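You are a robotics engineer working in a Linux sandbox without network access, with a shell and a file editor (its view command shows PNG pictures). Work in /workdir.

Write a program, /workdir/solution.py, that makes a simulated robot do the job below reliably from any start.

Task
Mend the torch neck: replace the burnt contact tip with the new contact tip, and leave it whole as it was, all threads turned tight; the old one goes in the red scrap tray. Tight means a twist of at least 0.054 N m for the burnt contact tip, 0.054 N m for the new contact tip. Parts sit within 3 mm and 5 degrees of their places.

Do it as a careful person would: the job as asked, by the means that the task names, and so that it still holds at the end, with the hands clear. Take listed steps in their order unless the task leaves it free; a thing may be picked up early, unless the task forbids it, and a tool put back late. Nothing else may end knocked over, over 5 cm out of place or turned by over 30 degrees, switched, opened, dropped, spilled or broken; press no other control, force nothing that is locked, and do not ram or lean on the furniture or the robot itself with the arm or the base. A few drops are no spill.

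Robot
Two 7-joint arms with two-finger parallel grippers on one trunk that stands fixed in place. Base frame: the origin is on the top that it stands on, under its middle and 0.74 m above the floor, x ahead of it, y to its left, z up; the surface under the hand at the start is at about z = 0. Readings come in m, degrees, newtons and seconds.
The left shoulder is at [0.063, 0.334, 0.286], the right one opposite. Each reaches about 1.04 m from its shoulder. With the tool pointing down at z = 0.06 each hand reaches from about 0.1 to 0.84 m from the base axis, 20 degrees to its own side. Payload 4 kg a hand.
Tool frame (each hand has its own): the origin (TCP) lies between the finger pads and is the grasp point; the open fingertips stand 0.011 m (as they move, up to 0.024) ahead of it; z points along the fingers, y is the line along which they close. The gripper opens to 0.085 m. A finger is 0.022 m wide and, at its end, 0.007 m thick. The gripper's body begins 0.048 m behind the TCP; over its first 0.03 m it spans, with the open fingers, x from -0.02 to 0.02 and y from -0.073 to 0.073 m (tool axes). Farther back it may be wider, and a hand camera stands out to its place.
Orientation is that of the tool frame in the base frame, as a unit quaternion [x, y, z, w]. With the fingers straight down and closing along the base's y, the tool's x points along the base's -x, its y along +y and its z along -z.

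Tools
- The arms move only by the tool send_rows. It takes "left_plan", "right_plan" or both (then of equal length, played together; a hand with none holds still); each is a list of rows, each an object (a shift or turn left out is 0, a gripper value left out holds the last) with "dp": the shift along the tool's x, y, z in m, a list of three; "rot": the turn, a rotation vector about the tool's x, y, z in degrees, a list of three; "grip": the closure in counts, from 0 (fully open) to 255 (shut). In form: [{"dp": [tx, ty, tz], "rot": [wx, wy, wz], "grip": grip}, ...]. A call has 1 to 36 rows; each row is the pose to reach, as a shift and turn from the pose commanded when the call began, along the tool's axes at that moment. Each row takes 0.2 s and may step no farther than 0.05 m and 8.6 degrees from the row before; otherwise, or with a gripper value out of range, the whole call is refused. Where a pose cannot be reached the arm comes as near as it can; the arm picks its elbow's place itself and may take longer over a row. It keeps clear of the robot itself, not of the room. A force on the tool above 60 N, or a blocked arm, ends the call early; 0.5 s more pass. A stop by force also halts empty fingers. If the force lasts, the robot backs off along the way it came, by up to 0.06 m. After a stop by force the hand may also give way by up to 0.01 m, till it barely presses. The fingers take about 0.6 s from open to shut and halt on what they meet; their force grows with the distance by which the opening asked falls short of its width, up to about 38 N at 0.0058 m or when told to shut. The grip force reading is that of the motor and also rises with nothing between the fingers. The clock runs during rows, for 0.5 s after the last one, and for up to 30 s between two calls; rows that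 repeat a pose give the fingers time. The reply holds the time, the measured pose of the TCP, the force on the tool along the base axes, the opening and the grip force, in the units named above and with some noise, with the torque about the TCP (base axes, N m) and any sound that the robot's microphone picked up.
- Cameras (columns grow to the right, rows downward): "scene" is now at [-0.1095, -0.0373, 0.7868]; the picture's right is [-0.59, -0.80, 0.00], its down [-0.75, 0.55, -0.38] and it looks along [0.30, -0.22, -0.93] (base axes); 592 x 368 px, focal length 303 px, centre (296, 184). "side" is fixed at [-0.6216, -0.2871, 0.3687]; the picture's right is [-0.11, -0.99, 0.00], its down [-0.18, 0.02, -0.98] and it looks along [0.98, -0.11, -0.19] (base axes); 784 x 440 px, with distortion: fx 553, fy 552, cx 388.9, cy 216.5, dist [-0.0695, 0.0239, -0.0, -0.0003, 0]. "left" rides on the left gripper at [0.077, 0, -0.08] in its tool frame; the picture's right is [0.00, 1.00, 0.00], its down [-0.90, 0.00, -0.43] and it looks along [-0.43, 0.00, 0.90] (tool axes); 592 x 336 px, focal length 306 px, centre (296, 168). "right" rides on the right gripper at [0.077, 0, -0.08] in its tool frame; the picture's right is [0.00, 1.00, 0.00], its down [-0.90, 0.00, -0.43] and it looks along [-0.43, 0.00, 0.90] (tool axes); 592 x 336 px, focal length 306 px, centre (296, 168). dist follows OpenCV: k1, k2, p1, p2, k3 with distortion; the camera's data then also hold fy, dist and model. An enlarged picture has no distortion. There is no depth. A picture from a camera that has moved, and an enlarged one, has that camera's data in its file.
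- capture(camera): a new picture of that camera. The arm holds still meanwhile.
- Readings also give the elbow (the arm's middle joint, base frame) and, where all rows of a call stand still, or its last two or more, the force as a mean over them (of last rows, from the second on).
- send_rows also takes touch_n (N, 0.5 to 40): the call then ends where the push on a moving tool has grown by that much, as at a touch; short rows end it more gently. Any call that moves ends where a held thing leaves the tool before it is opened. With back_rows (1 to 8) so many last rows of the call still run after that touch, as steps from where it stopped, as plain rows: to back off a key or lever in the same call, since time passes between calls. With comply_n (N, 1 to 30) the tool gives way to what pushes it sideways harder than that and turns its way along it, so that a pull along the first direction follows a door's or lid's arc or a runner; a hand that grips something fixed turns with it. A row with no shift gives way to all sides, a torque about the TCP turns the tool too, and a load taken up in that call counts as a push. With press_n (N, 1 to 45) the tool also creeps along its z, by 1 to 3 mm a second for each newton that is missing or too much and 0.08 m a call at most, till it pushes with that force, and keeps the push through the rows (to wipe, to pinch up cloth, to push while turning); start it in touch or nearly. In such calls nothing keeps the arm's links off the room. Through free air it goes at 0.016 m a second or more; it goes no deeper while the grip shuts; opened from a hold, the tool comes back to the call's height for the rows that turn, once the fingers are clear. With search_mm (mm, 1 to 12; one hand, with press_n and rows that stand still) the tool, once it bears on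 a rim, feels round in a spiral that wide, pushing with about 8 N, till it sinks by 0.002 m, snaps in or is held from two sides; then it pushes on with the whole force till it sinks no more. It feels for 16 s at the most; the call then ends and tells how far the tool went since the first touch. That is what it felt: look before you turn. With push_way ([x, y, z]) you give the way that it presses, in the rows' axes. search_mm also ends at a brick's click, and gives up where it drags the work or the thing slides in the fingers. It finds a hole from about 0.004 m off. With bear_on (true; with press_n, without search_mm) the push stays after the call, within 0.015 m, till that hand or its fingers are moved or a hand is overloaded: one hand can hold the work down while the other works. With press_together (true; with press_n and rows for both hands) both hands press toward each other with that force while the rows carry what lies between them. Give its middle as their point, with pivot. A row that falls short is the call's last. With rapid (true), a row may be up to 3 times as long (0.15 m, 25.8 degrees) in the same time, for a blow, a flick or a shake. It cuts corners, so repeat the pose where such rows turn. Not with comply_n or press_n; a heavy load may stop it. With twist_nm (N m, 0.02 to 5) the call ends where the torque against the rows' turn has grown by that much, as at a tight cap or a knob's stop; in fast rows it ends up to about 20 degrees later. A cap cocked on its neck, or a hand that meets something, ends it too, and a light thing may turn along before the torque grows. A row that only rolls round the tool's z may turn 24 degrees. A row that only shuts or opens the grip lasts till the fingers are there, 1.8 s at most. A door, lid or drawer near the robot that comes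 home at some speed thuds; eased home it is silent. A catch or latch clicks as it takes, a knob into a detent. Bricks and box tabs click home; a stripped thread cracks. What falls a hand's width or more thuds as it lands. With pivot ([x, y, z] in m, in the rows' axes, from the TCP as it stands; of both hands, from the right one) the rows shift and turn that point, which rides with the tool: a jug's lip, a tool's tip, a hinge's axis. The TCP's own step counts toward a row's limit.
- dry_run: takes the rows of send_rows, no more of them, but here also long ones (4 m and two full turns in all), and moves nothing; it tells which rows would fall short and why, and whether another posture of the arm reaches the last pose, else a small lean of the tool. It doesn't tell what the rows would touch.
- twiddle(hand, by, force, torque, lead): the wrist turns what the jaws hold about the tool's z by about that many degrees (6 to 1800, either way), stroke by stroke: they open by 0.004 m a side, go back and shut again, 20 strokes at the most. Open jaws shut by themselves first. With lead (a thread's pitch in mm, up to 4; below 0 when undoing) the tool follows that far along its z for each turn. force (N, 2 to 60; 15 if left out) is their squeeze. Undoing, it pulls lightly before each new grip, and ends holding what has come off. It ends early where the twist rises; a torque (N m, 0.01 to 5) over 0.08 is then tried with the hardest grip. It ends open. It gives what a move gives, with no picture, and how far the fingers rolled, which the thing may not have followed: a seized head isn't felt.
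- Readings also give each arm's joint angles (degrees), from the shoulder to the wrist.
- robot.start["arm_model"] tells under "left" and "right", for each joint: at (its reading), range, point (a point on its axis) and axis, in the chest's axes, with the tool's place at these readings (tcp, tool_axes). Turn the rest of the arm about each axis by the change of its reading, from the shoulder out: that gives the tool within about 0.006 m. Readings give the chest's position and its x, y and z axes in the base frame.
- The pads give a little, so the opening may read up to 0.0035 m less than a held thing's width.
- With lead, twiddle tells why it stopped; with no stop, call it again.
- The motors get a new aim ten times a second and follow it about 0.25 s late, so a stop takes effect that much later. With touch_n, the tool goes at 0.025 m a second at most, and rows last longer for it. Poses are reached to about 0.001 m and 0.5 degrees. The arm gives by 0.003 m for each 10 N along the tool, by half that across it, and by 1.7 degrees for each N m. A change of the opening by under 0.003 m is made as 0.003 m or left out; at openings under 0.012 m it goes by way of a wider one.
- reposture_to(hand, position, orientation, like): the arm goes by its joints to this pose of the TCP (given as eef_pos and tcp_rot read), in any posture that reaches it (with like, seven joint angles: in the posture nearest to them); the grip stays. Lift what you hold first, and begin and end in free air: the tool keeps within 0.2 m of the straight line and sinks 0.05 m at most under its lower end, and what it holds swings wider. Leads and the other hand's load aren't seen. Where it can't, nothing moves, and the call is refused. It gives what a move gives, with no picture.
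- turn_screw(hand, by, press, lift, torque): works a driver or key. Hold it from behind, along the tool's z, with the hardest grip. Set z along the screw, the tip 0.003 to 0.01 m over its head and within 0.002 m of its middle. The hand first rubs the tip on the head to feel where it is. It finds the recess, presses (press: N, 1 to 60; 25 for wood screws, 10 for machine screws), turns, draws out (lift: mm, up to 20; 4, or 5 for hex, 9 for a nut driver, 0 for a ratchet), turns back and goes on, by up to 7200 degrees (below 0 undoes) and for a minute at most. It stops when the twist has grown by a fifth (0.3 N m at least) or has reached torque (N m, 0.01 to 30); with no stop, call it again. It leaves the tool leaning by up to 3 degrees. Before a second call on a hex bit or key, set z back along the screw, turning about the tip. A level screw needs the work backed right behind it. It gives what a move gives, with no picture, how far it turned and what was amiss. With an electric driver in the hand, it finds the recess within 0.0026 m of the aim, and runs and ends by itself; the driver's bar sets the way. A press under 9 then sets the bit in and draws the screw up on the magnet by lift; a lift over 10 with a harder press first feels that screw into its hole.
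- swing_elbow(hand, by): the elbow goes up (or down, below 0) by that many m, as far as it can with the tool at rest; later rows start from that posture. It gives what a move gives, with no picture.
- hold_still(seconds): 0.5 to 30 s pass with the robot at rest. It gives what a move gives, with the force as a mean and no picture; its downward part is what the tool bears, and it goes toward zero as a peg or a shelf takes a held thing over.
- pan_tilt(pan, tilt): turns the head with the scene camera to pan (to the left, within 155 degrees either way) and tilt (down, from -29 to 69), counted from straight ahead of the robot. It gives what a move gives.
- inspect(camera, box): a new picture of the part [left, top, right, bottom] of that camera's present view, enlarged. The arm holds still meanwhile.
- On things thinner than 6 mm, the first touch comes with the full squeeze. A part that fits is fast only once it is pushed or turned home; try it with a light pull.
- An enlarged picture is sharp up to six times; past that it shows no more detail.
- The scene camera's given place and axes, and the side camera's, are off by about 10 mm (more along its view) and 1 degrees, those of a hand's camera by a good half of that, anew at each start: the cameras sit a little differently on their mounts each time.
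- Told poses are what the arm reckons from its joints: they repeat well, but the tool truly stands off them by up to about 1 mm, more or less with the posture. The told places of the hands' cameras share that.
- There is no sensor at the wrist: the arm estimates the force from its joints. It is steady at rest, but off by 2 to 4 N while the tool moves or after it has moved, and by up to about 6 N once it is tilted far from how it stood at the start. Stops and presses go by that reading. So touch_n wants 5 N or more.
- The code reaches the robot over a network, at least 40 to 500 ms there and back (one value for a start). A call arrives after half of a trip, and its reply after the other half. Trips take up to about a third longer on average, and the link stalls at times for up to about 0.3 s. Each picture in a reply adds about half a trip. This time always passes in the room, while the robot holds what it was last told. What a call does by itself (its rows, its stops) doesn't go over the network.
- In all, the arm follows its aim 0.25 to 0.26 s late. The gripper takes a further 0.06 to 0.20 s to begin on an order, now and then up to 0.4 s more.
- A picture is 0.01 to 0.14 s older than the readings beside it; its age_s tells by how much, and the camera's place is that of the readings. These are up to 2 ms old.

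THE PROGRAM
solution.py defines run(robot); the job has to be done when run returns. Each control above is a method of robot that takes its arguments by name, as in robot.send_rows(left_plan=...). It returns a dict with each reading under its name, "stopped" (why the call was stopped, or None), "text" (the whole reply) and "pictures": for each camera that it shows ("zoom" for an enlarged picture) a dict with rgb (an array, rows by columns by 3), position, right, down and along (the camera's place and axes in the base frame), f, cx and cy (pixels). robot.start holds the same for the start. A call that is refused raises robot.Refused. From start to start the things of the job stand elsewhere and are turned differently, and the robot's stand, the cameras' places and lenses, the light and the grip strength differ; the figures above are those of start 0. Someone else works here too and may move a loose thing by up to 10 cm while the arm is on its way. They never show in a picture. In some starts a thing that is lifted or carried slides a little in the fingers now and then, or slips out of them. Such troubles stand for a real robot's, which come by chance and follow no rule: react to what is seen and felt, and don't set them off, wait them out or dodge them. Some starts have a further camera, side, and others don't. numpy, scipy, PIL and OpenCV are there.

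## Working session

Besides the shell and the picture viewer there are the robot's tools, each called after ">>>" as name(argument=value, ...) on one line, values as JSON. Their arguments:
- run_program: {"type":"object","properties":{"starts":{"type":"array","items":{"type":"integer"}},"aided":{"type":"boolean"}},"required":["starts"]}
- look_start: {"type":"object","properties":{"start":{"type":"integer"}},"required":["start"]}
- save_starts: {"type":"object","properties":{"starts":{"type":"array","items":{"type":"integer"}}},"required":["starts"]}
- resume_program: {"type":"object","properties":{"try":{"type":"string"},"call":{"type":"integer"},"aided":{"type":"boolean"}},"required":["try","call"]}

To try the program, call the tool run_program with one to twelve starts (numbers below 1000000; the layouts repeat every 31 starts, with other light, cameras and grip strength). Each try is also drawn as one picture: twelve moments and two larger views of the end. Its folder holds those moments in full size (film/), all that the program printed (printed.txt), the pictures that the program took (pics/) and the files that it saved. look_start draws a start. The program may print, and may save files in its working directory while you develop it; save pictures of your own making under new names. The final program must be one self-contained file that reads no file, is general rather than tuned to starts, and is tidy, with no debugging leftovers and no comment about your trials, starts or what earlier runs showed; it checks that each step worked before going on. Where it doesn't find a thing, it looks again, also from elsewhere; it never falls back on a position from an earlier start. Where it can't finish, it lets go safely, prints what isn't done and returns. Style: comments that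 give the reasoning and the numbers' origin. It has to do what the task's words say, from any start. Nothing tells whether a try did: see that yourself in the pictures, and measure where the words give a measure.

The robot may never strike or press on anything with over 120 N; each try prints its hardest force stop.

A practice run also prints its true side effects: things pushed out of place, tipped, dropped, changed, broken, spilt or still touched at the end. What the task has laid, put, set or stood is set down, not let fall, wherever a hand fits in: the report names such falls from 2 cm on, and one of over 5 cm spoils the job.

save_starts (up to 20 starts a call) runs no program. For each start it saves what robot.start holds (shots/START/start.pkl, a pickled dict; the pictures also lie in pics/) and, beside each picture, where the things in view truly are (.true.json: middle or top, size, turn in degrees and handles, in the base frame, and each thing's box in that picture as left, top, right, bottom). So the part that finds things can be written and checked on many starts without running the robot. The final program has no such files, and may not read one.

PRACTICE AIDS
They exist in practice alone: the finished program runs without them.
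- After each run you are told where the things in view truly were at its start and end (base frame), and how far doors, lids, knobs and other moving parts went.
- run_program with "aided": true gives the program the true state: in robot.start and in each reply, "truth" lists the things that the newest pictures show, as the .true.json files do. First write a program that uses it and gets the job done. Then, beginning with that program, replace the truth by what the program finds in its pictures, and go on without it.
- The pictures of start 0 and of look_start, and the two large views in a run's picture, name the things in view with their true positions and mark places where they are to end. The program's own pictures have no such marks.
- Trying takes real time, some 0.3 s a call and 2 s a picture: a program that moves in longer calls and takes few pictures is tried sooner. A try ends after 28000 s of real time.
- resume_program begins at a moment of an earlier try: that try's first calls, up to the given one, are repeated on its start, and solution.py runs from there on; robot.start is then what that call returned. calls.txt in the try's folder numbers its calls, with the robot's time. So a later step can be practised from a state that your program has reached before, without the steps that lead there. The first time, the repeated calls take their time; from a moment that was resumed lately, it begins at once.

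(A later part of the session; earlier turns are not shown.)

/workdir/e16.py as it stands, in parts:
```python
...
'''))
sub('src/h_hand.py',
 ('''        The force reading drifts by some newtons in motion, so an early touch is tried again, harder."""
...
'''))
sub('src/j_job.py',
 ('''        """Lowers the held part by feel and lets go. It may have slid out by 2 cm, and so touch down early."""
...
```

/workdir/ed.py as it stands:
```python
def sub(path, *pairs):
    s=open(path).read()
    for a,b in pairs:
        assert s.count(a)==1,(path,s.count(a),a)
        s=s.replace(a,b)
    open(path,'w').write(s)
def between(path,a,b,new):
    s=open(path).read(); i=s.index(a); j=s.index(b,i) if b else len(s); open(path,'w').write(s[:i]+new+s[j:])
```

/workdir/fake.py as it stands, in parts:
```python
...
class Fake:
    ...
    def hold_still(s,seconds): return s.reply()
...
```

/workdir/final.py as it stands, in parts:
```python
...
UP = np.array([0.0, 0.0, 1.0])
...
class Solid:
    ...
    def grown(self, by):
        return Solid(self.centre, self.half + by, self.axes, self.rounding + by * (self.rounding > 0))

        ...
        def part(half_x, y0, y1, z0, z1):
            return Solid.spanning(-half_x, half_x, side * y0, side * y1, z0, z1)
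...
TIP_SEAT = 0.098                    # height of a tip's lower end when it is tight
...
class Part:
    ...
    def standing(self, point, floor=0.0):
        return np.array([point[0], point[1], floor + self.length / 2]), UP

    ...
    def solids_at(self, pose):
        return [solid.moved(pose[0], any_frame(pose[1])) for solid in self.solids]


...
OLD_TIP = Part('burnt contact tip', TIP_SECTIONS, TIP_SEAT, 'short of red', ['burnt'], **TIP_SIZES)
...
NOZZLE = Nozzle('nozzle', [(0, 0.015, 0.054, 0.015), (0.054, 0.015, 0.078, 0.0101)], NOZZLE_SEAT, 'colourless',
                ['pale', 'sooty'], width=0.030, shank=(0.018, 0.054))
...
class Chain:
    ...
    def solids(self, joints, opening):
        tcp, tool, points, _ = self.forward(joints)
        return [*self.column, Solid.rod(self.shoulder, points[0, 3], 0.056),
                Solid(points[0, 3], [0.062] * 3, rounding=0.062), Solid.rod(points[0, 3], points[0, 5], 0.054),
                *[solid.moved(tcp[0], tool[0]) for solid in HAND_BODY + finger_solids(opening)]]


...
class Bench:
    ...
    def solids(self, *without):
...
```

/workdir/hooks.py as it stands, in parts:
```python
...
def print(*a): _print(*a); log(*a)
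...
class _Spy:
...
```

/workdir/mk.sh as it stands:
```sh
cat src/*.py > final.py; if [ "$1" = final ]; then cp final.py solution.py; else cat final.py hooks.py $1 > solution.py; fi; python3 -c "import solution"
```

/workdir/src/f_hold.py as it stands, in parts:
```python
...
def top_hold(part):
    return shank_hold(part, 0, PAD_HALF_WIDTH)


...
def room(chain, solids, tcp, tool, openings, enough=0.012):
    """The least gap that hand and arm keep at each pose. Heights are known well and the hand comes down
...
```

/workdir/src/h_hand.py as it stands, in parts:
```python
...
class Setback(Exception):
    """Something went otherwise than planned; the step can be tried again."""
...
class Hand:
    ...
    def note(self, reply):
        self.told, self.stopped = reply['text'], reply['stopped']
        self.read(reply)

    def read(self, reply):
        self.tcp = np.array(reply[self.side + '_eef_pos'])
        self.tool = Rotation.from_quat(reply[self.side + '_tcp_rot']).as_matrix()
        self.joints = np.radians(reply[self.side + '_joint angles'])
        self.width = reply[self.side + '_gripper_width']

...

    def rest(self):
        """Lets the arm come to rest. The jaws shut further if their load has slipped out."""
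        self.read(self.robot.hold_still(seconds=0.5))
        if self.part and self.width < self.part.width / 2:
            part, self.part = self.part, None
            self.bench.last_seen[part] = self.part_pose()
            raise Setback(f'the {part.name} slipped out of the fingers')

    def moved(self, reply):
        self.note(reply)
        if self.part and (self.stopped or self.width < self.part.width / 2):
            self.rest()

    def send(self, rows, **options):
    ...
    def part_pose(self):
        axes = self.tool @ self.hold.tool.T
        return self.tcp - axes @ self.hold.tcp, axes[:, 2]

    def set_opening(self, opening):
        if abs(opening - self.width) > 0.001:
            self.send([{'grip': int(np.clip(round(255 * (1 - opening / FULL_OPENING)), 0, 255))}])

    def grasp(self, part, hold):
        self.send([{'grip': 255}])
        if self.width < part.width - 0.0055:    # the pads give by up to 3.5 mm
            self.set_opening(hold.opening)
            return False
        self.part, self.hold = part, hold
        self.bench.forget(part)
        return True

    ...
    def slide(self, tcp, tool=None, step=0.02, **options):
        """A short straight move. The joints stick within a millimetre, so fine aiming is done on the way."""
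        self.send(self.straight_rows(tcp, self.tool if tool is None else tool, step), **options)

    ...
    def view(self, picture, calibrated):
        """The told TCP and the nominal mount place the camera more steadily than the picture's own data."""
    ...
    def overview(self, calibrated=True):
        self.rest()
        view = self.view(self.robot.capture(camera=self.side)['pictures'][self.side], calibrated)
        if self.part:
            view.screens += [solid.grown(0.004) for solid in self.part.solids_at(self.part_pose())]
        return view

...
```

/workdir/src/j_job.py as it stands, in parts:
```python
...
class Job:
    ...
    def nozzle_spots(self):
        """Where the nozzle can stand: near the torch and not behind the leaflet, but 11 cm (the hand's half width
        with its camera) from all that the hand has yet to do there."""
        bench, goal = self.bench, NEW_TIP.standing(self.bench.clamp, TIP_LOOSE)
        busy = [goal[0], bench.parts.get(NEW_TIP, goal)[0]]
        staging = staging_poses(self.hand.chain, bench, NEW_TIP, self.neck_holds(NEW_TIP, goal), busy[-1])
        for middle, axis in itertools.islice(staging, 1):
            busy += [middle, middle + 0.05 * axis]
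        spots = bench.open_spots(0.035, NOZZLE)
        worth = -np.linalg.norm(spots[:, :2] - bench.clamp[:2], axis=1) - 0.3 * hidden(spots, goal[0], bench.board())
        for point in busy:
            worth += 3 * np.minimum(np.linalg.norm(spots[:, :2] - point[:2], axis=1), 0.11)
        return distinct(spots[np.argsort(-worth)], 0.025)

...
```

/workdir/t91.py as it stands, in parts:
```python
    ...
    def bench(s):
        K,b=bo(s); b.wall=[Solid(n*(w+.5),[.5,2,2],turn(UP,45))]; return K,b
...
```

>>> resume_program(try="087_start77605", call=44, aided=true)

```text
start 77605: the program ran to its end; ended at 81 s after 1 calls; force stops 0; side effects: tn nozzle is still touched; picture: runs/088_start77605/film.png
truly, at the start (base frame, m): new contact tip middle [0.122, -0.023, 0.009], turned 145.0 degrees; torch nozzle middle [0.11, -0.155, 0.103], turned 90.0 degrees; scrap top [0.105, 0.153, 0.004], turned 111.0 degrees
truly, at the end (base frame, m): gas diffuser middle [0.11, -0.155, 0.091], turned 90.0 degrees; new contact tip middle [0.122, -0.023, 0.009], turned 145.0 degrees; torch nozzle middle [0.185, -0.222, 0.04], turned 85.0 degrees; burnt contact tip middle [0.11, -0.155, 0.119], turned 90.0 degrees; scrap top [0.105, 0.153, 0.004], turned 111.0 degrees; clamp bar middle [0.04, -0.61, 0.007], turned 88.0 degrees; star knob middle [0.04, -0.535, 0.016], turned 90.0 degrees; red scrap tray middle [0.105, 0.153, 0.013], turned 111.0 degrees
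time_s: 81.1
left_eef_pos: [0.1912, -0.2387, 0.0909]
left_ft_force: [-0.1, -0.3, 6.1]
left_gripper_width: 0.0211
left_grasp_force: 25.3
[('torch nozzle', [0.185, -0.222, 0.04], 35)]
```

>>> resume_program(try="087_start77605", call=48, aided=true)

```text
start 77605: the program ran to its end; ended at 84 s after 1 calls; force stops 0; side effects: tn nozzle is still touched; picture: runs/089_start77605/film.png
truly, at the start (base frame, m): new contact tip middle [0.122, -0.023, 0.009], turned 145.0 degrees; torch nozzle middle [0.11, -0.155, 0.103], turned 90.0 degrees; scrap top [0.105, 0.153, 0.004], turned 111.0 degrees
truly, at the end (base frame, m): gas diffuser middle [0.11, -0.155, 0.091], turned 90.0 degrees; new contact tip middle [0.122, -0.023, 0.009], turned 145.0 degrees; torch nozzle middle [0.185, -0.222, 0.04], turned 85.0 degrees; burnt contact tip middle [0.11, -0.155, 0.119], turned 90.0 degrees; scrap top [0.105, 0.153, 0.004], turned 111.0 degrees; clamp bar middle [0.04, -0.61, 0.007], turned 88.0 degrees; star knob middle [0.04, -0.535, 0.016], turned 90.0 degrees; red scrap tray middle [0.105, 0.153, 0.013], turned 111.0 degrees
time_s: 84.1
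left_eef_pos: [0.1912, -0.2386, 0.0908]
left_ft_force: [-0.1, -0.3, 5.9]
left_mean force: [-0.15, -0.32, 5.83]
left_gripper_width: 0.0211
left_grasp_force: 24.8
[('torch nozzle', [0.185, -0.222, 0.04], 35)]
```

>>> resume_program(try="087_start77605", call=49, aided=true)

```text
start 77605: the program ran to its end; ended at 93 s after 1 calls; force stops 0; side effects: tn nozzle is still touched; picture: runs/090_start77605/film.png
truly, at the start (base frame, m): new contact tip middle [0.122, -0.023, 0.009], turned 145.0 degrees; torch nozzle middle [0.11, -0.155, 0.103], turned 90.0 degrees; scrap top [0.105, 0.153, 0.004], turned 111.0 degrees
truly, at the end (base frame, m): gas diffuser middle [0.11, -0.155, 0.091], turned 90.0 degrees; new contact tip middle [0.122, -0.023, 0.009], turned 145.0 degrees; torch nozzle middle [0.146, -0.191, 0.162], turned 89.0 degrees; burnt contact tip middle [0.11, -0.155, 0.119], turned 90.0 degrees; scrap top [0.105, 0.153, 0.004], turned 111.0 degrees; clamp bar middle [0.04, -0.61, 0.007], turned 88.0 degrees; star knob middle [0.04, -0.535, 0.016], turned 90.0 degrees; red scrap tray middle [0.105, 0.153, 0.013], turned 111.0 degrees
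time_s: 92.8
left_eef_pos: [0.1537, -0.2078, 0.2133]
left_ft_force: [-0.8, -0.9, -2.0]
left_gripper_width: 0.0208
left_grasp_force: 25.3
[('torch nozzle', [0.145, -0.191, 0.162], 35)]
```

>>> resume_program(try="087_start77605", call=50, aided=true)

```text
start 77605: the program ran to its end; ended at 95 s after 1 calls; force stops 0; side effects: tn nozzle on the floor; picture: runs/091_start77605/film.png
truly, at the start (base frame, m): new contact tip middle [0.122, -0.023, 0.009], turned 145.0 degrees; torch nozzle middle [0.11, -0.155, 0.103], turned 90.0 degrees; scrap top [0.105, 0.153, 0.004], turned 111.0 degrees
truly, at the end (base frame, m): gas diffuser middle [0.11, -0.155, 0.091], turned 90.0 degrees; new contact tip middle [0.122, -0.023, 0.009], turned 145.0 degrees; torch nozzle middle [0.157, -0.249, 0.015], turned -50.0 degrees; burnt contact tip middle [0.11, -0.155, 0.119], turned 90.0 degrees; scrap top [0.105, 0.153, 0.004], turned 111.0 degrees; clamp bar middle [0.04, -0.61, 0.007], turned 88.0 degrees; star knob middle [0.04, -0.535, 0.016], turned 90.0 degrees; red scrap tray middle [0.105, 0.153, 0.013], turned 111.0 degrees; leaflet middle [-0.224, 0.101, 0.133], turned 98.0 degrees
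time_s: 94.4
left_eef_pos: [0.1173, -0.167, 0.2128]
left_ft_force: [-1.0, -0.8, -0.2]
left_gripper_width: 0.0
left_grasp_force: 20.7
stopped (left hand): the held thing left the tool; the commanded pose is now the measured one
[('torch nozzle', [0.137, -0.23, 0.032], 109)]
```

```bash
cd /workdir && sh mk.sh final; sed -n 140,280p src/i_scout.py; sed -n 1,50p src/f_hold.py; grep -n "NOZZLE" src/b_shapes.py
```

```text
        for _, overview in self.look_round([] if last is None else [centre], centre, 0.3):
            self.bench.tray = find_tray([overview])
            if self.bench.tray is not None:
                return
        raise Setback("didn't find the scrap tray")

    def candidates(self, part, views):
        """Points where these views show a patch that could be the part, and that no known thing accounts for."""
        bench, points = self.bench, []
        others = bench.standing_screens() + [solid.grown(0.004) for other, pose in bench.parts.items()
                                             if other is not part for solid in other.solids_at(pose)]
        for view, look in itertools.product(views, part.marks):
            if look == 'pale':
                view = view.over_bench(bench.board(0.008))
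            for point in view.blobs(look, 0.6 * part.width, 1.2e-4, 2.5 * part.width * part.length):
                point = bench.landing(view, point, 0.6 * part.width)
                if bench.bears(point) and not hidden(point, view.position, others):
                    points.append(point)
        return distinct(points, 0.025)

    def close_up(self, part, point):
        view = self.hand.close_up(point, 0.75 * part.length)
        view.screens += self.bench.standing_screens()
        return view

    def locate(self, part):
        """Finds a part: where it last was, then wherever a picture hints at it, then all round."""
        bench, tried = self.bench, []
        last = bench.forget(part)
        if last is not None and bench.over_neck(last) and self.rise_on_neck(part, last) is not None:
            return
        centre = (bench.clamp if last is None else last[0]) * [1, 1, 0]

        def hints():
            if last is None:
                yield from self.candidates(part, bench.overviews[::-1])[:3]
            yield centre
            yield from self.candidates(part, self.scene_views(pan_toward(centre), centre))[:3]

        for spot, overview in self.look_round(hints(), centre, 0.22):
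            points = [point for point in self.candidates(part, [overview])
                      if sum(np.linalg.norm(point - other) < 0.02 for other in tried) < 2]
            for point in by_distance(points, spot)[:2]:
                tried.append(point)
                if not overview.shows(point + ring(0.6 * part.length, 0.0)).all():
                    with contextlib.suppress(NoWay):
                        self.hand.look_at(point, 0.22, [overview])
                        overview = self.hand.overview()
                        point = by_distance(self.candidates(part, [overview]) or [point], point)[0]
                view = self.close_up(part, point)
                pose = recognise(view, part, point, bench)
                if pose is not None:
                    bench.parts[part], bench.sightings[part] = pose, [view]
                    return
        raise Setback(f"didn't find the {part.name}")

    def look_again(self, part):
        """Measures a part anew from where the hand is, if that shows it. It must still be about where it was."""
        bench = self.bench
        pose = bench.parts[part]
        view = self.close_up(part, pose[0])
        if view.shows(pose[0] + np.vstack(part.silhouette(pose)[1]) @ any_frame(pose[1]).T).mean() < 0.3:
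            return
        lean = 0.1 if upright(pose) else 4
        alone, support = fit_part([view], part, pose, (0.003, 0.003, 0.001), lean)
        # Against things of its own colour it has little outline, so the right colour counts too.
        enough = 0.2 if colour_share(view, part, alone) > 0.7 else 0.38
        if support < enough or np.linalg.norm(alone[0] - pose[0]) > 0.006:
            bench.forget(part)
            raise Setback(f'the {part.name} is no longer where it was')
        if upright(pose) or np.linalg.norm(alone[0] - pose[0]) > 0.003 or angle_between(alone[1], pose[1]) > 6:
            bench.sightings[part], bench.parts[part] = [view], alone
        else:
            bench.sightings[part].append(view)
            bench.parts[part] = fit_part(bench.sightings[part], part, alone, 0.002, lean, (0.002, 0.001, 0.0006))[0]

    def rise_on_neck(self, part, last):
        """How far above its seat a part stands on the neck, as seen from above; None if it isn't there."""
        bench, hand = self.bench, self.hand
        seat = part.standing(bench.clamp, part.seat)
        expected = np.clip(last[0][2] - seat[0][2], 0, 0.02)
        bench.parts[part] = part.standing(bench.clamp, part.seat + expected)
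        hand.set_opening(top_hold(part).opening)
        turns = best_turns(hand.chain, bench.solids(), top_hold(part), (seat[0] + (part.length + expected) * UP, UP))
        hand.go_to_one(((tcp, tool, None) for tcp, tool in hand.ranked(turns)[::2]), 'look at the neck')
        view = hand.close_up(seat[0] + part.length / 3 * UP, 0.035)
        pose, support = best_fit(fit_part([view], part, (seat[0] + rise * UP, UP), (0.0004, 0.0004, 0.004), 0.1)
                                 for rise in (0, 0.006, 0.012, 0.018))
        if support < 0.55 and part is NOZZLE:
            # Loose, it lolls by up to 6 degrees, which moves its mouth by 8 mm. The jaws will set it straight.
            pose = part.standing(bench.clamp, NOZZLE_LOOSE)
            support = max(fit_part([view], part, (pose[0] + aside, UP), 0.002, 0.1)[1] for aside in ring(0.006, 0, n=8))
        if support < 0.55:
            bench.forget(part)
            return None
        rise = pose[0][2] - seat[0][2]
        bench.parts[part] = part.standing(bench.clamp, part.seat + rise)
        return rise

    def tray_holds(self, part):
        """Whether a patch of the part's size shows against the tray's red floor."""
        self.hand.look_at(self.bench.tray * [1, 1, 0], 0.22)
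        patches = self.hand.overview().blobs('not red', 0.01, 6e-5, 2.5 * part.width * part.length)
        return any(self.bench.in_tray(patch) for patch in patches)

    def is_bare(self, spot):
        """Whether the hand's camera sees nothing but wood round this spot. Shadows' edges spoil a few points."""
        points = spot + np.vstack([ring(radius, 0.004, n=16) for radius in (0.007, 0.014, 0.021)])
        votes, _ = self.hand.overview().votes('wood', points, 1)
        return np.mean(votes < -0.3) < 0.12

    def measure_hold(self):
        """Where the held tip really sits in the fingers. Its shank mirrors them, so a fit may be weak though it
        is right; only a clearly better one elsewhere shows that the tip has slid or swung."""
        hand = self.hand
        middle, axis = hand.part_pose()
        view = hand.close_up(middle, 0.032)
        pose, support = fit_part([view], hand.part, (middle, axis), 0.002, 4)
        if support < 0.65:
            guesses = [(middle + slid * way, turn(hand.tool[:, 1], swung) @ axis)
                       for way in (-axis, hand.tool[:, 2]) for slid in (0, 0.005, 0.01) for swung in (0, -15, 15)]
            other, better = best_fit(fit_part([view], hand.part, guess, 0.004, 10) for guess in guesses)
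            pose, support = (other, better) if better > support + 0.2 else (pose, support)
        if support > 0.55:
            axes = frame(pose[1], (hand.tool @ hand.hold.tool.T)[:, 0])
            hand.hold = dataclasses.replace(hand.hold, tcp=(hand.tcp - pose[0]) @ axes, tool=axes.T @ hand.tool)

    def neck_offset(self):
        """How far to the side the neck's top seems from here. The held tip is seen with the same errors, so
        they cancel. Along the line of sight one picture tells too little."""
        expected = NECK_RING.standing(self.bench.clamp, NECK_RING.seat)
        view = self.hand.close_up(expected[0], 0.012)
        view.screens += self.hand.part.solids_at(self.hand.part_pose())
        pose, support = fit_part([view], NECK_RING, expected, 0.002, 0.1, (0.003, 0.0015, 0.0008, 0.0005))
        aside = unit(np.cross(UP, expected[0] - view.position))
        return aside * ((pose[0] - expected[0]) @ aside) * (support > 0.5)


# ---------------------------------------------------------------- ways to hold a part

@dataclasses.dataclass(eq=False)
class Hold:
    """The tool's pose in a part's frame, with the opening before and after the jaws shut."""
    tcp: np.ndarray
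    tool: np.ndarray
    opening: float
    width: float

    @property
    def slant(self):
        """Degrees between the fingers and the part's axis; 0 is straight from its upper end."""
        return angle_between(-self.tool[:, 2], UP)

    def at(self, middles, frames):
        """The tool's poses for a part at these places and with these axes."""
        return middles + frames @ self.tcp, frames @ self.tool


def shank_hold(part, slant, dip):
    """Pads on the shank, as low as the collar allows. Their lowest corner reaches `dip` past the axis."""
    cos, sin = np.cos(np.radians(slant)), np.sin(np.radians(slant))
    tool = frame([-sin, 0, -cos], np.array([cos, 0, -sin]))
    pad = Solid.spanning(-PAD_HALF_WIDTH, PAD_HALF_WIDTH, 0, 0, -PAD_LENGTH, 0).skin(0.0005) @ tool.T
    fingertip = np.array([-dip - pad[:, 0].min(), 0, 0])
    # In the plane of the pads a collar is 7.5 mm wide to each side; they keep 2.5 mm above it.
    fingertip[2] = part.shank[0] + 0.0025 - pad[np.abs(pad[:, 0] + fingertip[0]) < 0.0075, 2].min()
    opening = round(part.width + 0.014, 3)      # 7 mm to each side covers any error of aim, and keeps the hand slim
    return Hold(fingertip - fingertip_lead(part.width) * tool[:, 2], tool, opening, part.width)


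def top_hold(part):
    return shank_hold(part, 0, PAD_HALF_WIDTH)


def slanted_holds(part, slants=(50, 54, 46, 58, 42, 62)):
    """Holds that take a lying part off the bench. With these slants the hand leans about as far there as it
    does when the part is upright."""
    return [shank_hold(part, slant, part.width / 2 - 0.0011) for slant in slants]


def spun_frames(pose, step=15):
    """A turned part may be held from any side: all round if it is upright, else from near above."""
    if upright(pose):
        return np.array([frame(pose[1], level(spin)) for spin in range(0, 360, step)])
    return np.array([turn(pose[1], spin) @ frame(pose[1], UP) for spin in (0, 5, -5, 10, -10)])

66:NOZZLE_SEAT = 0.064                 # height of the nozzle's lower end when it is home
67:NOZZLE_LOOSE = 0.076                # and when it only rests on the neck
69:NECK = [Solid.rod([0, 0, NOZZLE_SEAT], [0, 0, 0.102], 0.0115), Solid.rod([0, 0, 0.1], [0, 0, NECK_TOP], 0.008)]
131:            return 'dim', [NOZZLE_MOUTH], 0.0
143:NOZZLE = Nozzle('nozzle', [(0, 0.015, 0.054, 0.015), (0.054, 0.015, 0.078, 0.0101)], NOZZLE_SEAT, 'colourless',
145:NOZZLE_MOUTH = np.vstack([ring(0.0101, 0.039), ring(0.0113, 0.033)])    # the sooty top 6 mm of its cone
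```

```bash
cd /workdir && grep -l "something lies" runs/*/printed.txt | tr '\n' ' '; sed -n 64,113p src/f_hold.py; cp -r src src_bak87; python3 - <<'E'
from ed import sub
sub('src/h_hand.py',
('''    def rest(self):
        """Lets the arm come to rest. The jaws shut further if their load has slipped out."""
        self.read(self.robot.hold_still(seconds=0.5))
        if self.part and self.width < self.part.width / 2:
            part, self.part = self.part, None
            self.bench.last_seen[part] = self.part_pose()
            raise Setback(f'the {part.name} slipped out of the fingers')

    def moved(self, reply):
        self.note(reply)
        if self.part and (self.stopped or self.width < self.part.width / 2):
            self.rest()
''','''    def spans(self, part):
        """Whether the jaws stand about as wide as the part's shank. The pads give by up to 3.5 mm."""
        return self.width > part.width - 0.0055

    def rest(self):
        """Lets the arm come to rest. The jaws shut further if their load has slid to its cone, or out."""
        self.read(self.robot.hold_still(seconds=0.5))
        if self.part and not self.spans(self.part):
            part, self.part = self.part, None
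            if self.width > part.width / 2:
                self.let_down()
            self.bench.last_seen[part] = self.part_pose()
            raise Setback(f'the {part.name} slipped out of the fingers')

    def let_down(self):
        """What hangs by its cone wouldn't last a carry. It is lowered where it is, till it touches or the hand
        has no more room, and let go there."""
        tcps = np.linspace(self.tcp, np.append(self.tcp[:2], 0.03), 30)
        gaps = room(self.chain, self.bench.solids(), tcps, np.tile(self.tool, (30, 1, 1)), [self.hold.opening])
        self.slide(tcps[np.cumprod(gaps[1:] > 0.003).sum()], step=0.002, touch_n=6)
        self.set_opening(self.hold.opening)
        self.slide(self.tcp + 0.03 * UP)

    def moved(self, reply):
        self.note(reply)
        if self.part and (self.stopped or not self.spans(self.part)):
            self.rest()
'''),
('''        if self.width < part.width - 0.0055:    # the pads give by up to 3.5 mm
''','''        if not self.spans(part):
'''),
('''            view.screens += [solid.grown(0.004) for solid in self.part.solids_at(self.part_pose())]
''','''            # It may have slid by a third of its length before the jaws' width shows it.
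            middle, axis = self.part_pose()
            view.screens += [solid.grown(0.004) for slid in (0, self.part.length / 3)
                             for solid in self.part.solids_at((middle - slid * UP, axis))]
'''))
E
cat > x9.py <<'E'

def run(robot):
    global _spy
    _spy = _Spy(robot); b = Bench(); b.clamp = np.array([.11, -.155, 90.]); b.parts[OLD_TIP] = OLD_TIP.standing(b.clamp, TIP_SEAT)
    robot.start.setdefault('pictures', {}); robot.start['pictures']['left'] = robot.capture(camera='left')['pictures']['left']
    h = Hand(_spy, 'left', b); h.part, h.hold = NOZZLE, top_hold(NOZZLE)
    try: h.rest()
    except Setback as e: print(e)
    robot.hold_still(seconds=3); robot.capture(camera='left'); robot.capture(camera='scene')
    _print(open('log.txt').read()[:1500])
E
sh mk.sh x9.py
```

```text
runs/019_start66/printed.txt runs/087_start77605/printed.txt def free_grips(chain, solids, part, pose, rng):
    """Grips that lift a lying part out of a tight place, best first, as (worth, tcp, tool, hold).

    Random grips are bred toward the most room. The pads may take any cylindrical stretch or the two
    end faces, a little off centre or askew, since shutting jaws draw the part into line."""
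    axes, found = frame(pose[1], UP), []
    skin = np.vstack([solid.skin(0.003) for solid in part.solids])
    kinds = [(2 * radius, (low, high), 0) for low, high, radius in part.cylinders if 2 * radius > 0.009]
    kinds.append((part.length, (0, 0), 90))
    for (width, (low, high), across), flip, spare in itertools.product(kinds, (0, 180), (0.004, 0.007)):
        opening = min(round(width + 2 * spare, 3), FULL_OPENING)
        square = frame([-1, 0, 0], -UP) @ turn(UP, across + flip)
        bearing_line = np.outer(np.linspace(low, high, 12) if not across else [-width / 2, width / 2], UP)
        # Genes: slant, lean and skew (degrees), and the fingertips' place in the part's frame.
        middle = [(angle_between(pose[1], UP) - 90) * (not across), 0, 0, -0.003, 0, (low + high) / 2]
        spread = np.array([8 if across else 22, 16, 8, 0.002, 0.004 if across else 0.001, 0.002 if across else 0.008])
        genes = middle + spread * rng.normal(size=(600, 6))
        for generation in range(12):
            tool = Rotation.from_euler('ZXY', genes[:, [1, 2, 0]], degrees=True).as_matrix() @ square

            def from_fingertips(points):
                return np.moveaxis((points - genes[:, None, 3:]) @ tool, -1, 0)
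            x, y, z = from_fingertips(bearing_line)
            borne = ((np.abs(x) < PAD_HALF_WIDTH - 0.0015) & (z < -0.0015)).mean(1)
            x, y, z = from_fingertips(skin)
            swept = (np.abs(x) < PAD_HALF_WIDTH + 0.0015) & (z < 0.0015)
            valid = borne > 0.9 if across else borne * (high - low) >= min(0.005, 0.9 * (high - low))
            if not across:
                valid &= ~(swept & (np.hypot(skin[:, 0], skin[:, 1]) > width / 2 + 0.001)).any(1)
            keep = np.flatnonzero(valid & (np.abs(genes[:, 2]) < 22))
            if not len(keep):
                break
            tcp = pose[0] + (genes[keep, 3:] - fingertip_lead(width) * tool[keep, :, 2]) @ axes.T
            gaps = np.minimum(room(chain, solids, tcp, axes @ tool[keep], (opening, width), 0.007),
                              opening / 2 - (np.abs(y) * swept).max(1)[keep])
            firmness = np.minimum(borne[keep] * (high - low), 0.012) if not across else 0.006
            # Room comes first: 1 mm of it is worth 7 mm more of the part between the pads, or 33 degrees of skew.
            worth = gaps + 0.15 * firmness - 3e-5 * np.abs(genes[keep, :3]) @ [0.3, 0.5, 1]
            order = np.argsort(-worth)[:10]
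            best, best_tool = genes[keep[order[0]]], tool[keep[order[0]]]
            offspring = np.repeat(genes[keep[order]], 15, 0)
            offspring += 0.6 * 0.85 ** generation * spread * rng.normal(size=offspring.shape)
            genes = np.vstack([genes[keep[order]], offspring])
        else:
            if gaps[order[0]] > 0.0005:
                held_tool = turn(UP, best[1]) @ turn([0, 1, 0], best[0] * (not across)) @ square
                fingertips = best[3:] - held_tool[:, 1] * (best[3:] @ held_tool[:, 1])
                hold = Hold(fingertips - fingertip_lead(width) * held_tool[:, 2], held_tool, opening, width)
                found.append((worth[order[0]], tcp[order[0]], axes @ best_tool, hold))
    return sorted(found, key=lambda grip: -grip[0])
```

>>> resume_program(try="087_start77605", call=44, aided=true)

```text
start 77605: the program ran to its end; ended at 91 s after 8 calls; force stops 0; side effects: none; picture: runs/092_start77605/film.png
truly, at the start (base frame, m): new contact tip middle [0.122, -0.023, 0.009], turned 145.0 degrees; torch nozzle middle [0.11, -0.155, 0.103], turned 90.0 degrees; scrap top [0.105, 0.153, 0.004], turned 111.0 degrees
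truly, at the end (base frame, m): gas diffuser middle [0.11, -0.155, 0.091], turned 90.0 degrees; new contact tip middle [0.122, -0.023, 0.009], turned 145.0 degrees; torch nozzle middle [0.181, -0.244, 0.015], turned -166.0 degrees; burnt contact tip middle [0.11, -0.155, 0.119], turned 90.0 degrees; scrap top [0.105, 0.153, 0.004], turned 111.0 degrees; clamp bar middle [0.04, -0.61, 0.007], turned 88.0 degrees; star knob middle [0.04, -0.535, 0.016], turned 90.0 degrees; red scrap tray middle [0.105, 0.153, 0.013], turned 111.0 degrees
the nozzle slipped out of the fingers
  [2] 84s send_ 31 {'touch_n': 6} [ 0.1919 -0.2415  0.0893] [ -1.1  -0.  110.4] w 0.0211 F [0.6, 2.7, -0.1] q [ 69  50 -15  73  13  58 164] stopped in row 4 TOUCH
  [3] 86s send_ 1  [ 0.1919 -0.2415  0.0892] [ -1.1  -0.  110.4] w 0.0448 F [0.5, 2.9, -0.8] q [ 69  50 -15  73  13  58 164]
  [4] 87s send_ 2  [ 0.1921 -0.2415  0.1204] [ -1.1  -0.  110.4] w 0.0448 F [-0.3, -1.7, -0.7] q [ 69  47 -16  72  13  62 164]
the nozzle slipped out of the fingers
```

>>> resume_program(try="087_start77605", call=49, aided=true)

```text
start 77605: the program ran to its end; ended at 106 s after 8 calls; force stops 0; side effects: none; picture: runs/093_start77605/film.png
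truly, at the start (base frame, m): new contact tip middle [0.122, -0.023, 0.009], turned 145.0 degrees; torch nozzle middle [0.11, -0.155, 0.103], turned 90.0 degrees; scrap top [0.105, 0.153, 0.004], turned 111.0 degrees
truly, at the end (base frame, m): gas diffuser middle [0.11, -0.155, 0.091], turned 90.0 degrees; new contact tip middle [0.122, -0.023, 0.009], turned 145.0 degrees; torch nozzle middle [0.23, -0.166, 0.015], turned -144.0 degrees; burnt contact tip middle [0.11, -0.155, 0.119], turned 90.0 degrees; scrap top [0.105, 0.153, 0.004], turned 111.0 degrees; clamp bar middle [0.04, -0.61, 0.007], turned 88.0 degrees; star knob middle [0.04, -0.535, 0.016], turned 90.0 degrees; red scrap tray middle [0.105, 0.153, 0.013], turned 111.0 degrees
the nozzle slipped out of the fingers
  [2] 99s send_ 36 {'touch_n': 6} [ 0.1545 -0.2082  0.1353] [  1.3   0.8 115.7] w 0.0208 F [-1.2, -1.8, 0.1] q [ 72  43 -13  77   9  62 158] stopped in row 22 TOUCH
  [3] 101s send_ 1  [ 0.1546 -0.2072  0.1347] [  1.4   0.9 115.7] w 0.044 F [-2.9, -0.6, 0.4] q [ 72  43 -13  78   9  62 158]
  [4] 102s send_ 2  [ 0.1542 -0.2075  0.1652] [  1.3   1.  115.7] w 0.044 F [0.4, -1.6, -3.3] q [ 72  41 -14  75   9  66 158]
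the nozzle slipped out of the fingers
```

```bash
cd /workdir && python3 - <<'E'
from ed import sub
sub('src/h_hand.py',
('''            if self.width > part.width / 2:
                self.let_down()
            self.bench.last_seen[part] = self.part_pose()
''','''            self.bench.last_seen[part] = self.part_pose()
            if self.width > part.width / 2:
                self.let_down()
'''))
sub('src/j_job.py',
('''        """Where the nozzle can stand: near the torch and not behind the leaflet, but 11 cm (the hand's half width
        with its camera) from all that the hand has yet to do there."""
''','''        """Where the nozzle can stand: near the torch, not behind the leaflet and not by the bench's edge, but 11 cm
        (the hand's half width with its camera) from all that the hand has yet to do there."""
'''),
('''        for point in busy:
''','''        worth -= 3 * bench.interior.query(spots[:, :2])[0]
        for point in busy:
'''))
E
(python3 fake.py even > f0n.txt 2>&1 & python3 fake.py odd > f1n.txt 2>&1; wait); for i in 0 1; do diff <(sed -E 's/ [0-9]+s gofail/ gofail/' f$i.txt) <(sed -E 's/ [0-9]+s gofail/ gofail/' f${i}n.txt) | grep '^[<>]'; done
```

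```text
< 4 OK  gofail 0 legs 41 64s [-150, 150] 130 noz0 @0.19,-0.23 bur0 new74 @0.19,-0.12,h15,t-0 new50 noz0 
< 6 OK  gofail 0 legs 38 75s [-150, 150] 130 noz0 @0.19,-0.23 bur0 new74 @0.18,-0.05,h0,t-0 new50 noz0 
> 4 OK  gofail 0 legs 41 65s [-150, 150] 130 noz0 @0.02,-0.13 bur0 new74 @0.19,-0.12,h0,t-0 new50 noz0 
> 6 OK  gofail 0 legs 38 75s [-150, 150] 130 noz0 @0.02,-0.13 bur0 new74 @0.18,-0.05,h0,t-0 new50 noz0 
< 12 OK  gofail 0 legs 49 63s [-150, 150] 130 noz0 @0.19,-0.23 bur0 new113 @0.17,-0.05,h30,t-0 new50 noz0 
> 12 OK  gofail 0 legs 49 62s [-150, 150] 130 noz0 @0.02,-0.13 bur0 new113 @0.17,-0.05,h30,t-0 new50 noz0 
< 18 OK  gofail 0 legs 37 68s [-150, 150] 130 noz0 @0.19,-0.23 bur0 new94 @0.16,-0.03,h-15,t10 new50 noz0 
> 18 OK  gofail 0 legs 37 67s [-150, 150] 130 noz0 @0.02,-0.13 bur0 new94 @0.16,-0.03,h-15,t10 new50 noz0 
< 22 OK  gofail 0 legs 45 80s [-120, 120] 130 noz0 @0.20,-0.25 bur0 new94 @0.16,-0.08,h-15,t-0 new50 noz0 
< 24 OK  gofail 0 legs 43 71s [-150, 150] 130 noz0 @0.17,-0.18 bur0 new97 @0.19,-0.07,h-0,t-0 new50 noz0 
> 22 OK  gofail 0 legs 45 80s [-120, 120] 130 noz0 @0.01,-0.14 bur0 new94 @0.16,-0.08,h-15,t-0 new50 noz0 
> 24 OK  gofail 0 legs 43 71s [-150, 150] 130 noz0 @0.16,-0.19 bur0 new97 @0.19,-0.07,h-0,t-0 new50 noz0 
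< 11 OK  gofail 0 legs 32 32s [-150, 150] 130 noz0 @0.19,-0.23 bur0 new62 noz0 
> 11 OK  gofail 0 legs 32 32s [-150, 150] 130 noz0 @0.02,-0.13 bur0 new62 noz0 
< 15 OK  gofail 0 legs 46 76s [-120, 120] 130 noz0 @0.29,0.09 bur0 new90 @0.11,0.16,h-15,t-0 new50 noz0 
> 15 OK  gofail 0 legs 46 79s [-120, 120] 130 noz0 @0.27,0.12 bur0 new90 @0.10,0.17,h-15,t-0 new50 noz0 
< 25 OK  gofail 0 legs 47 70s [-150, 150] 130 noz0 @0.19,-0.25 bur0 new107 @0.19,-0.12,h0,t10 new50 noz0 
> 25 OK  gofail 0 legs 47 58s [-150, 150] 130 noz0 @0.17,-0.02 bur0 new90 @0.19,-0.14,h0,t-0 new50 noz0 
```

```bash
cd /workdir && sh mk.sh
```

```text
(no output)
```

>>> run_program(starts=[500,502,507,508,514,518,521,511,520], aided=true)

```text
start 500: the program ran to its end; ended at 618 s after 214 calls; force stops 0; side effects: none; picture: runs/094_start500/film.png
truly, at the start (base frame, m): new contact tip middle [0.189, -0.073, 0.008], turned -179.0 degrees; torch nozzle middle [0.11, -0.155, 0.103], turned 90.0 degrees; scrap top [0.047, 0.183, 0.004], turned 89.0 degrees
truly, at the end (base frame, m): new contact tip middle [0.11, -0.155, 0.119], turned 60.0 degrees; torch nozzle middle [0.11, -0.155, 0.103], turned 86.0 degrees; scrap top [0.047, 0.183, 0.004], turned 89.0 degrees; clamp bar middle [0.04, -0.61, 0.007], turned 88.0 degrees; star knob middle [0.04, -0.535, 0.016], turned 90.0 degrees; leaflet middle [-0.176, -0.068, 0.133], turned 90.0 degrees; red scrap tray middle [0.047, 0.183, 0.013], turned 89.0 degrees
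The torch neck is mended.
END 618.2 s 214 calls 0 refused; cpu 17 | wall 0.360 spots 2037 leaf [-1. -4.] -0.2 tray [-0. 13.] holder [1. 0.] turn it has come off its th laid neck [-0.  -0.1  0. ] rise new 5.5 turn the twist at the wrist rise new 1.2 rise noz 0.6

start 502: the program ran to its end; ended at 577 s after 210 calls; force stops 0; side effects: none; picture: runs/094_start502/film.png
truly, at the start (base frame, m): new contact tip middle [0.204, -0.048, 0.008], turned -88.0 degrees; torch nozzle middle [0.11, -0.155, 0.103], turned 90.0 degrees; scrap top [0.062, 0.141, 0.004], turned 96.0 degrees
truly, at the end (base frame, m): new contact tip middle [0.11, -0.155, 0.119], turned -101.0 degrees; torch nozzle middle [0.11, -0.155, 0.103], turned 85.0 degrees; clamp bar middle [0.04, -0.61, 0.007], turned 88.0 degrees; star knob middle [0.04, -0.535, 0.016], turned 90.0 degrees; red scrap tray middle [0.062, 0.141, 0.013], turned 96.0 degrees
The torch neck is mended.
END 576.9 s 210 calls 0 refused; cpu 19 | wall 0.390 spots 2921 leaf [ 0. -5.] -0.0 tray [ 0. -3.] holder [-0.  0.] turn it has come off its th laid neck [-0.  -1.5  0. ] rise new 4.2 turn the twist at the wrist rise new -0.4 rise noz -0.2

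start 507: the program ran to its end; ended at 653 s after 267 calls; force stops 0; side effects: none; picture: runs/094_start507/film.png
truly, at the start (base frame, m): new contact tip middle [0.179, -0.048, 0.008], turned -154.0 degrees; torch nozzle middle [0.11, -0.155, 0.103], turned 90.0 degrees; scrap top [0.177, 0.196, 0.004], turned 81.0 degrees
truly, at the end (base frame, m): gas diffuser middle [0.11, -0.155, 0.091], turned 90.0 degrees; new contact tip middle [0.11, -0.155, 0.119], turned 21.0 degrees; torch nozzle middle [0.11, -0.155, 0.103], turned 172.0 degrees; clamp bar middle [0.04, -0.61, 0.007], turned 88.0 degrees; star knob middle [0.04, -0.535, 0.016], turned 90.0 degrees; leaflet middle [-0.185, -0.105, 0.133], turned 98.0 degrees; red scrap tray middle [0.177, 0.196, 0.013], turned 81.0 degrees
![167] stopped (left hand): the held thing left the tool; the commanded pose is now the measured one
Setback: the nozzle slipped out of the fingers
Setback: the nozzle is no longer where it was
The torch neck is mended.
END 652.6 s 267 calls 0 refused; cpu 50 | wall 0.363 spots 2288 leaf [-2. -2.] -0.5 tray [1. 1.] holder [ 1. -0.] turn it has come off its th neck [ 0.2 -0.8  0. ] rise new 4.8 turn the twist at the wrist rise new 0.1 laid rise noz -0.1

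start 508: the program ran to its end; ended at 542 s after 214 calls; force stops 0; side effects: none; picture: runs/094_start508/film.png
truly, at the start (base frame, m): new contact tip middle [0.122, -0.023, 0.009], turned 145.0 degrees; torch nozzle middle [0.11, -0.155, 0.103], turned 90.0 degrees; scrap top [0.105, 0.153, 0.004], turned 111.0 degrees
truly, at the end (base frame, m): gas diffuser middle [0.11, -0.155, 0.091], turned 90.0 degrees; new contact tip middle [0.11, -0.155, 0.119], turned 0.0 degrees; torch nozzle middle [0.11, -0.155, 0.103], turned 90.0 degrees; burnt contact tip middle [0.114, 0.139, 0.012], turned -152.0 degrees; scrap top [0.105, 0.153, 0.004], turned 111.0 degrees; clamp bar middle [0.04, -0.61, 0.007], turned 88.0 degrees; star knob middle [0.04, -0.535, 0.016], turned 90.0 degrees; red scrap tray middle [0.105, 0.153, 0.013], turned 111.0 degrees
The torch neck is mended.
END 542.2 s 214 calls 0 refused; cpu 21 | wall 0.360 spots 2568 leaf [-5. -4.] 1.4 tray [-1.  0.] holder None turn it has come off its th laid neck [-0.   0.3 -0. ] rise new 5.0 turn the twist at the wrist rise new 0.3 rise noz 0.2

start 514: the program ran to its end; ended at 551 s after 212 calls; force stops 0; side effects: none; picture: runs/094_start514/film.png
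truly, at the start (base frame, m): new contact tip middle [0.084, 0.073, 0.008], turned -78.0 degrees; torch nozzle middle [0.11, -0.155, 0.103], turned 90.0 degrees; scrap top [0.014, 0.203, 0.004], turned 80.0 degrees
truly, at the end (base frame, m): new contact tip middle [0.11, -0.155, 0.119], turned 43.0 degrees; torch nozzle middle [0.11, -0.155, 0.103], turned 86.0 degrees; scrap top [0.014, 0.203, 0.004], turned 80.0 degrees; clamp bar middle [0.04, -0.61, 0.007], turned 88.0 degrees; star knob middle [0.04, -0.535, 0.016], turned 90.0 degrees; leaflet middle [-0.218, 0.001, 0.133], turned 78.0 degrees
The torch neck is mended.
END 551.2 s 212 calls 0 refused; cpu 20 | wall 0.361 spots 2241 leaf [-3. -2.] 0.1 tray [ 1. -1.] holder [2. 0.] turn it has come off its th laid neck [ 0.1 -0.2  0. ] rise new 5.1 turn the twist at the wrist rise new 0.6 rise noz 0.4

start 518: the program ran to its end; ended at 616 s after 231 calls; force stops 0; side effects: none; picture: runs/094_start518/film.png
truly, at the start (base frame, m): new contact tip middle [0.087, -0.097, 0.008], turned -11.0 degrees; torch nozzle middle [0.11, -0.205, 0.103], turned 90.0 degrees; scrap top [0.089, 0.133, 0.004], turned 56.0 degrees
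truly, at the end (base frame, m): new contact tip middle [0.11, -0.205, 0.119], turned 1.0 degrees; torch nozzle middle [0.11, -0.205, 0.103], turned 91.0 degrees; burnt contact tip middle [0.106, 0.114, 0.012], turned 12.0 degrees; scrap top [0.089, 0.133, 0.004], turned 56.0 degrees; clamp bar middle [0.04, -0.66, 0.007], turned 88.0 degrees; star knob middle [0.04, -0.585, 0.016], turned 90.0 degrees; red scrap tray middle [0.089, 0.133, 0.013], turned 56.0 degrees; leaflet middle [-0.225, 0.027, 0.133], turned 76.0 degrees
The torch neck is mended.
END 615.6 s 231 calls 0 refused; cpu 23 | wall 0.372 spots 2303 leaf [-1.  1.] 0.0 tray [-1. -3.] holder [ 1. -1.] turn it has come off its th laid neck [-0.1  0.7 -0. ] rise new 5.5 turn the twist at the wrist rise new 1.0 rise noz 0.7

start 521: the program ran to its end; ended at 530 s after 214 calls; force stops 0; side effects: none; picture: runs/094_start521/film.png
truly, at the start (base frame, m): new contact tip middle [0.139, -0.137, 0.018], turned -101.0 degrees; torch nozzle middle [0.11, -0.155, 0.103], turned 90.0 degrees; scrap top [0.123, 0.146, 0.004], turned 103.0 degrees
truly, at the end (base frame, m): gas diffuser middle [0.11, -0.155, 0.091], turned 90.0 degrees; new contact tip middle [0.11, -0.155, 0.119], turned 6.0 degrees; torch nozzle middle [0.11, -0.155, 0.103], turned 90.0 degrees; scrap top [0.123, 0.146, 0.004], turned 103.0 degrees; clamp bar middle [0.04, -0.61, 0.007], turned 88.0 degrees; star knob middle [0.04, -0.535, 0.016], turned 90.0 degrees; red scrap tray middle [0.123, 0.146, 0.013], turned 103.0 degrees; leaflet middle [-0.213, 0.051, 0.133], turned 80.0 degrees
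The torch neck is mended.
END 529.6 s 214 calls 0 refused; cpu 23 | wall 0.361 spots 2513 leaf [-2. -2.] -0.2 tray [-2.  1.] holder [ 1. -2.] turn it has come off its th laid neck [ 0.2  0.9 -0. ] rise new 6.1 turn the twist at the wrist rise new 2.0 rise noz 1.1

start 511: the program ran to its end; ended at 551 s after 226 calls; force stops 0; side effects: none; picture: runs/094_start511/film.png
truly, at the start (base frame, m): new contact tip middle [0.063, -0.107, 0.008], turned -127.0 degrees; torch nozzle middle [0.025, -0.18, 0.103], turned -45.0 degrees; scrap top [0.241, -0.402, 0.004], turned -67.0 degrees; red scrap tray middle [0.241, -0.402, 0.013], turned -67.0 degrees; leaflet middle [0.287, -0.179, 0.133], turned -46.0 degrees
truly, at the end (base frame, m): new contact tip middle [0.025, -0.18, 0.119], turned -9.0 degrees; torch nozzle middle [0.025, -0.18, 0.103], turned -45.0 degrees; leaflet middle [0.287, -0.179, 0.133], turned -46.0 degrees; red scrap tray middle [0.241, -0.403, 0.013], turned -67.0 degrees
The torch neck is mended.
END 551.2 s 226 calls 0 refused; cpu 30 | wall 0.423 spots 2086 leaf [-0.  3.] -0.3 tray [ 10. -10.] holder [-1. -0.] turn it has come off its th laid neck [-0.  -0.1  0. ] rise new 5.1 turn the twist at the wrist rise new 0.5 rise noz 0.3

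start 520: the program ran to its end; ended at 549 s after 216 calls; force stops 0; side effects: none; picture: runs/094_start520/film.png
truly, at the start (base frame, m): new contact tip middle [0.097, -0.1, 0.018], turned -157.0 degrees; torch nozzle middle [0.11, -0.055, 0.103], turned 90.0 degrees; scrap top [0.194, 0.092, 0.004], turned 85.0 degrees
truly, at the end (base frame, m): gas diffuser middle [0.11, -0.055, 0.091], turned 90.0 degrees; new contact tip middle [0.11, -0.055, 0.119], turned -7.0 degrees; torch nozzle middle [0.11, -0.055, 0.103], turned 85.0 degrees; burnt contact tip middle [0.18, 0.072, 0.012], turned 142.0 degrees; scrap top [0.194, 0.092, 0.004], turned 85.0 degrees; red scrap tray middle [0.194, 0.092, 0.013], turned 85.0 degrees; clamp bar middle [0.04, -0.51, 0.007], turned 88.0 degrees; leaflet middle [-0.218, 0.035, 0.133], turned 84.0 degrees; star knob middle [0.04, -0.435, 0.016], turned 90.0 degrees; leaflet middle [-0.289, -0.805, 0.133], turned 90.0 degrees; long square tube middle [0.05, -1.01, 0.015], turned 178.0 degrees
The torch neck is mended.
END 548.9 s 216 calls 0 refused; cpu 22 | wall 0.361 spots 2310 leaf [ 68. 827.] -6.6 tray [-1. -3.] holder [ 2. -1.] turn it has come off its th laid neck [-0.  -0.1  0. ] rise new 4.7 turn the twist at the wrist rise new 0.5 rise noz 0.1
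```

```bash
cd /workdir && sh mk.sh final && cp solution.py final_095.py && awk 'length>120' solution.py | wc -l && diff final_087.py solution.py
```

```text
0
1274a1275,1278
>     def spans(self, part):
>         """Whether the jaws stand about as wide as the part's shank. The pads give by up to 3.5 mm."""
>         return self.width > part.width - 0.0055
> 
1276c1280
<         """Lets the arm come to rest. The jaws shut further if their load has slipped out."""
---
>         """Lets the arm come to rest. The jaws shut further if their load has slid to its cone, or out."""
1278c1282
<         if self.part and self.width < self.part.width / 2:
---
>         if self.part and not self.spans(self.part):
1280a1285,1286
>             if self.width > part.width / 2:
>                 self.let_down()
1282a1289,1297
>     def let_down(self):
>         """What hangs by its cone wouldn't last a carry. It is lowered where it is, till it touches or the hand
>         has no more room, and let go there."""
>         tcps = np.linspace(self.tcp, np.append(self.tcp[:2], 0.03), 30)
>         gaps = room(self.chain, self.bench.solids(), tcps, np.tile(self.tool, (30, 1, 1)), [self.hold.opening])
>         self.slide(tcps[np.cumprod(gaps[1:] > 0.003).sum()], step=0.002, touch_n=6)
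>         self.set_opening(self.hold.opening)
>         self.slide(self.tcp + 0.03 * UP)
> 
1285c1300
<         if self.part and (self.stopped or self.width < self.part.width / 2):
---
>         if self.part and (self.stopped or not self.spans(self.part)):
1301c1316
<         if self.width < part.width - 0.0055:    # the pads give by up to 3.5 mm
---
>         if not self.spans(part):
1456c1471,1474
<             view.screens += [solid.grown(0.004) for solid in self.part.solids_at(self.part_pose())]
---
>             # It may have slid by a third of its length before the jaws' width shows it.
>             middle, axis = self.part_pose()
>             view.screens += [solid.grown(0.004) for slid in (0, self.part.length / 3)
>                              for solid in self.part.solids_at((middle - slid * UP, axis))]
1945,1946c1963,1964
<         """Where the nozzle can stand: near the torch and not behind the leaflet, but 11 cm (the hand's half width
<         with its camera) from all that the hand has yet to do there."""
---
>         """Where the nozzle can stand: near the torch, not behind the leaflet and not by the bench's edge, but 11 cm
>         (the hand's half width with its camera) from all that the hand has yet to do there."""
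1953a1972
>         worth -= 3 * bench.interior.query(spots[:, :2])[0]
```

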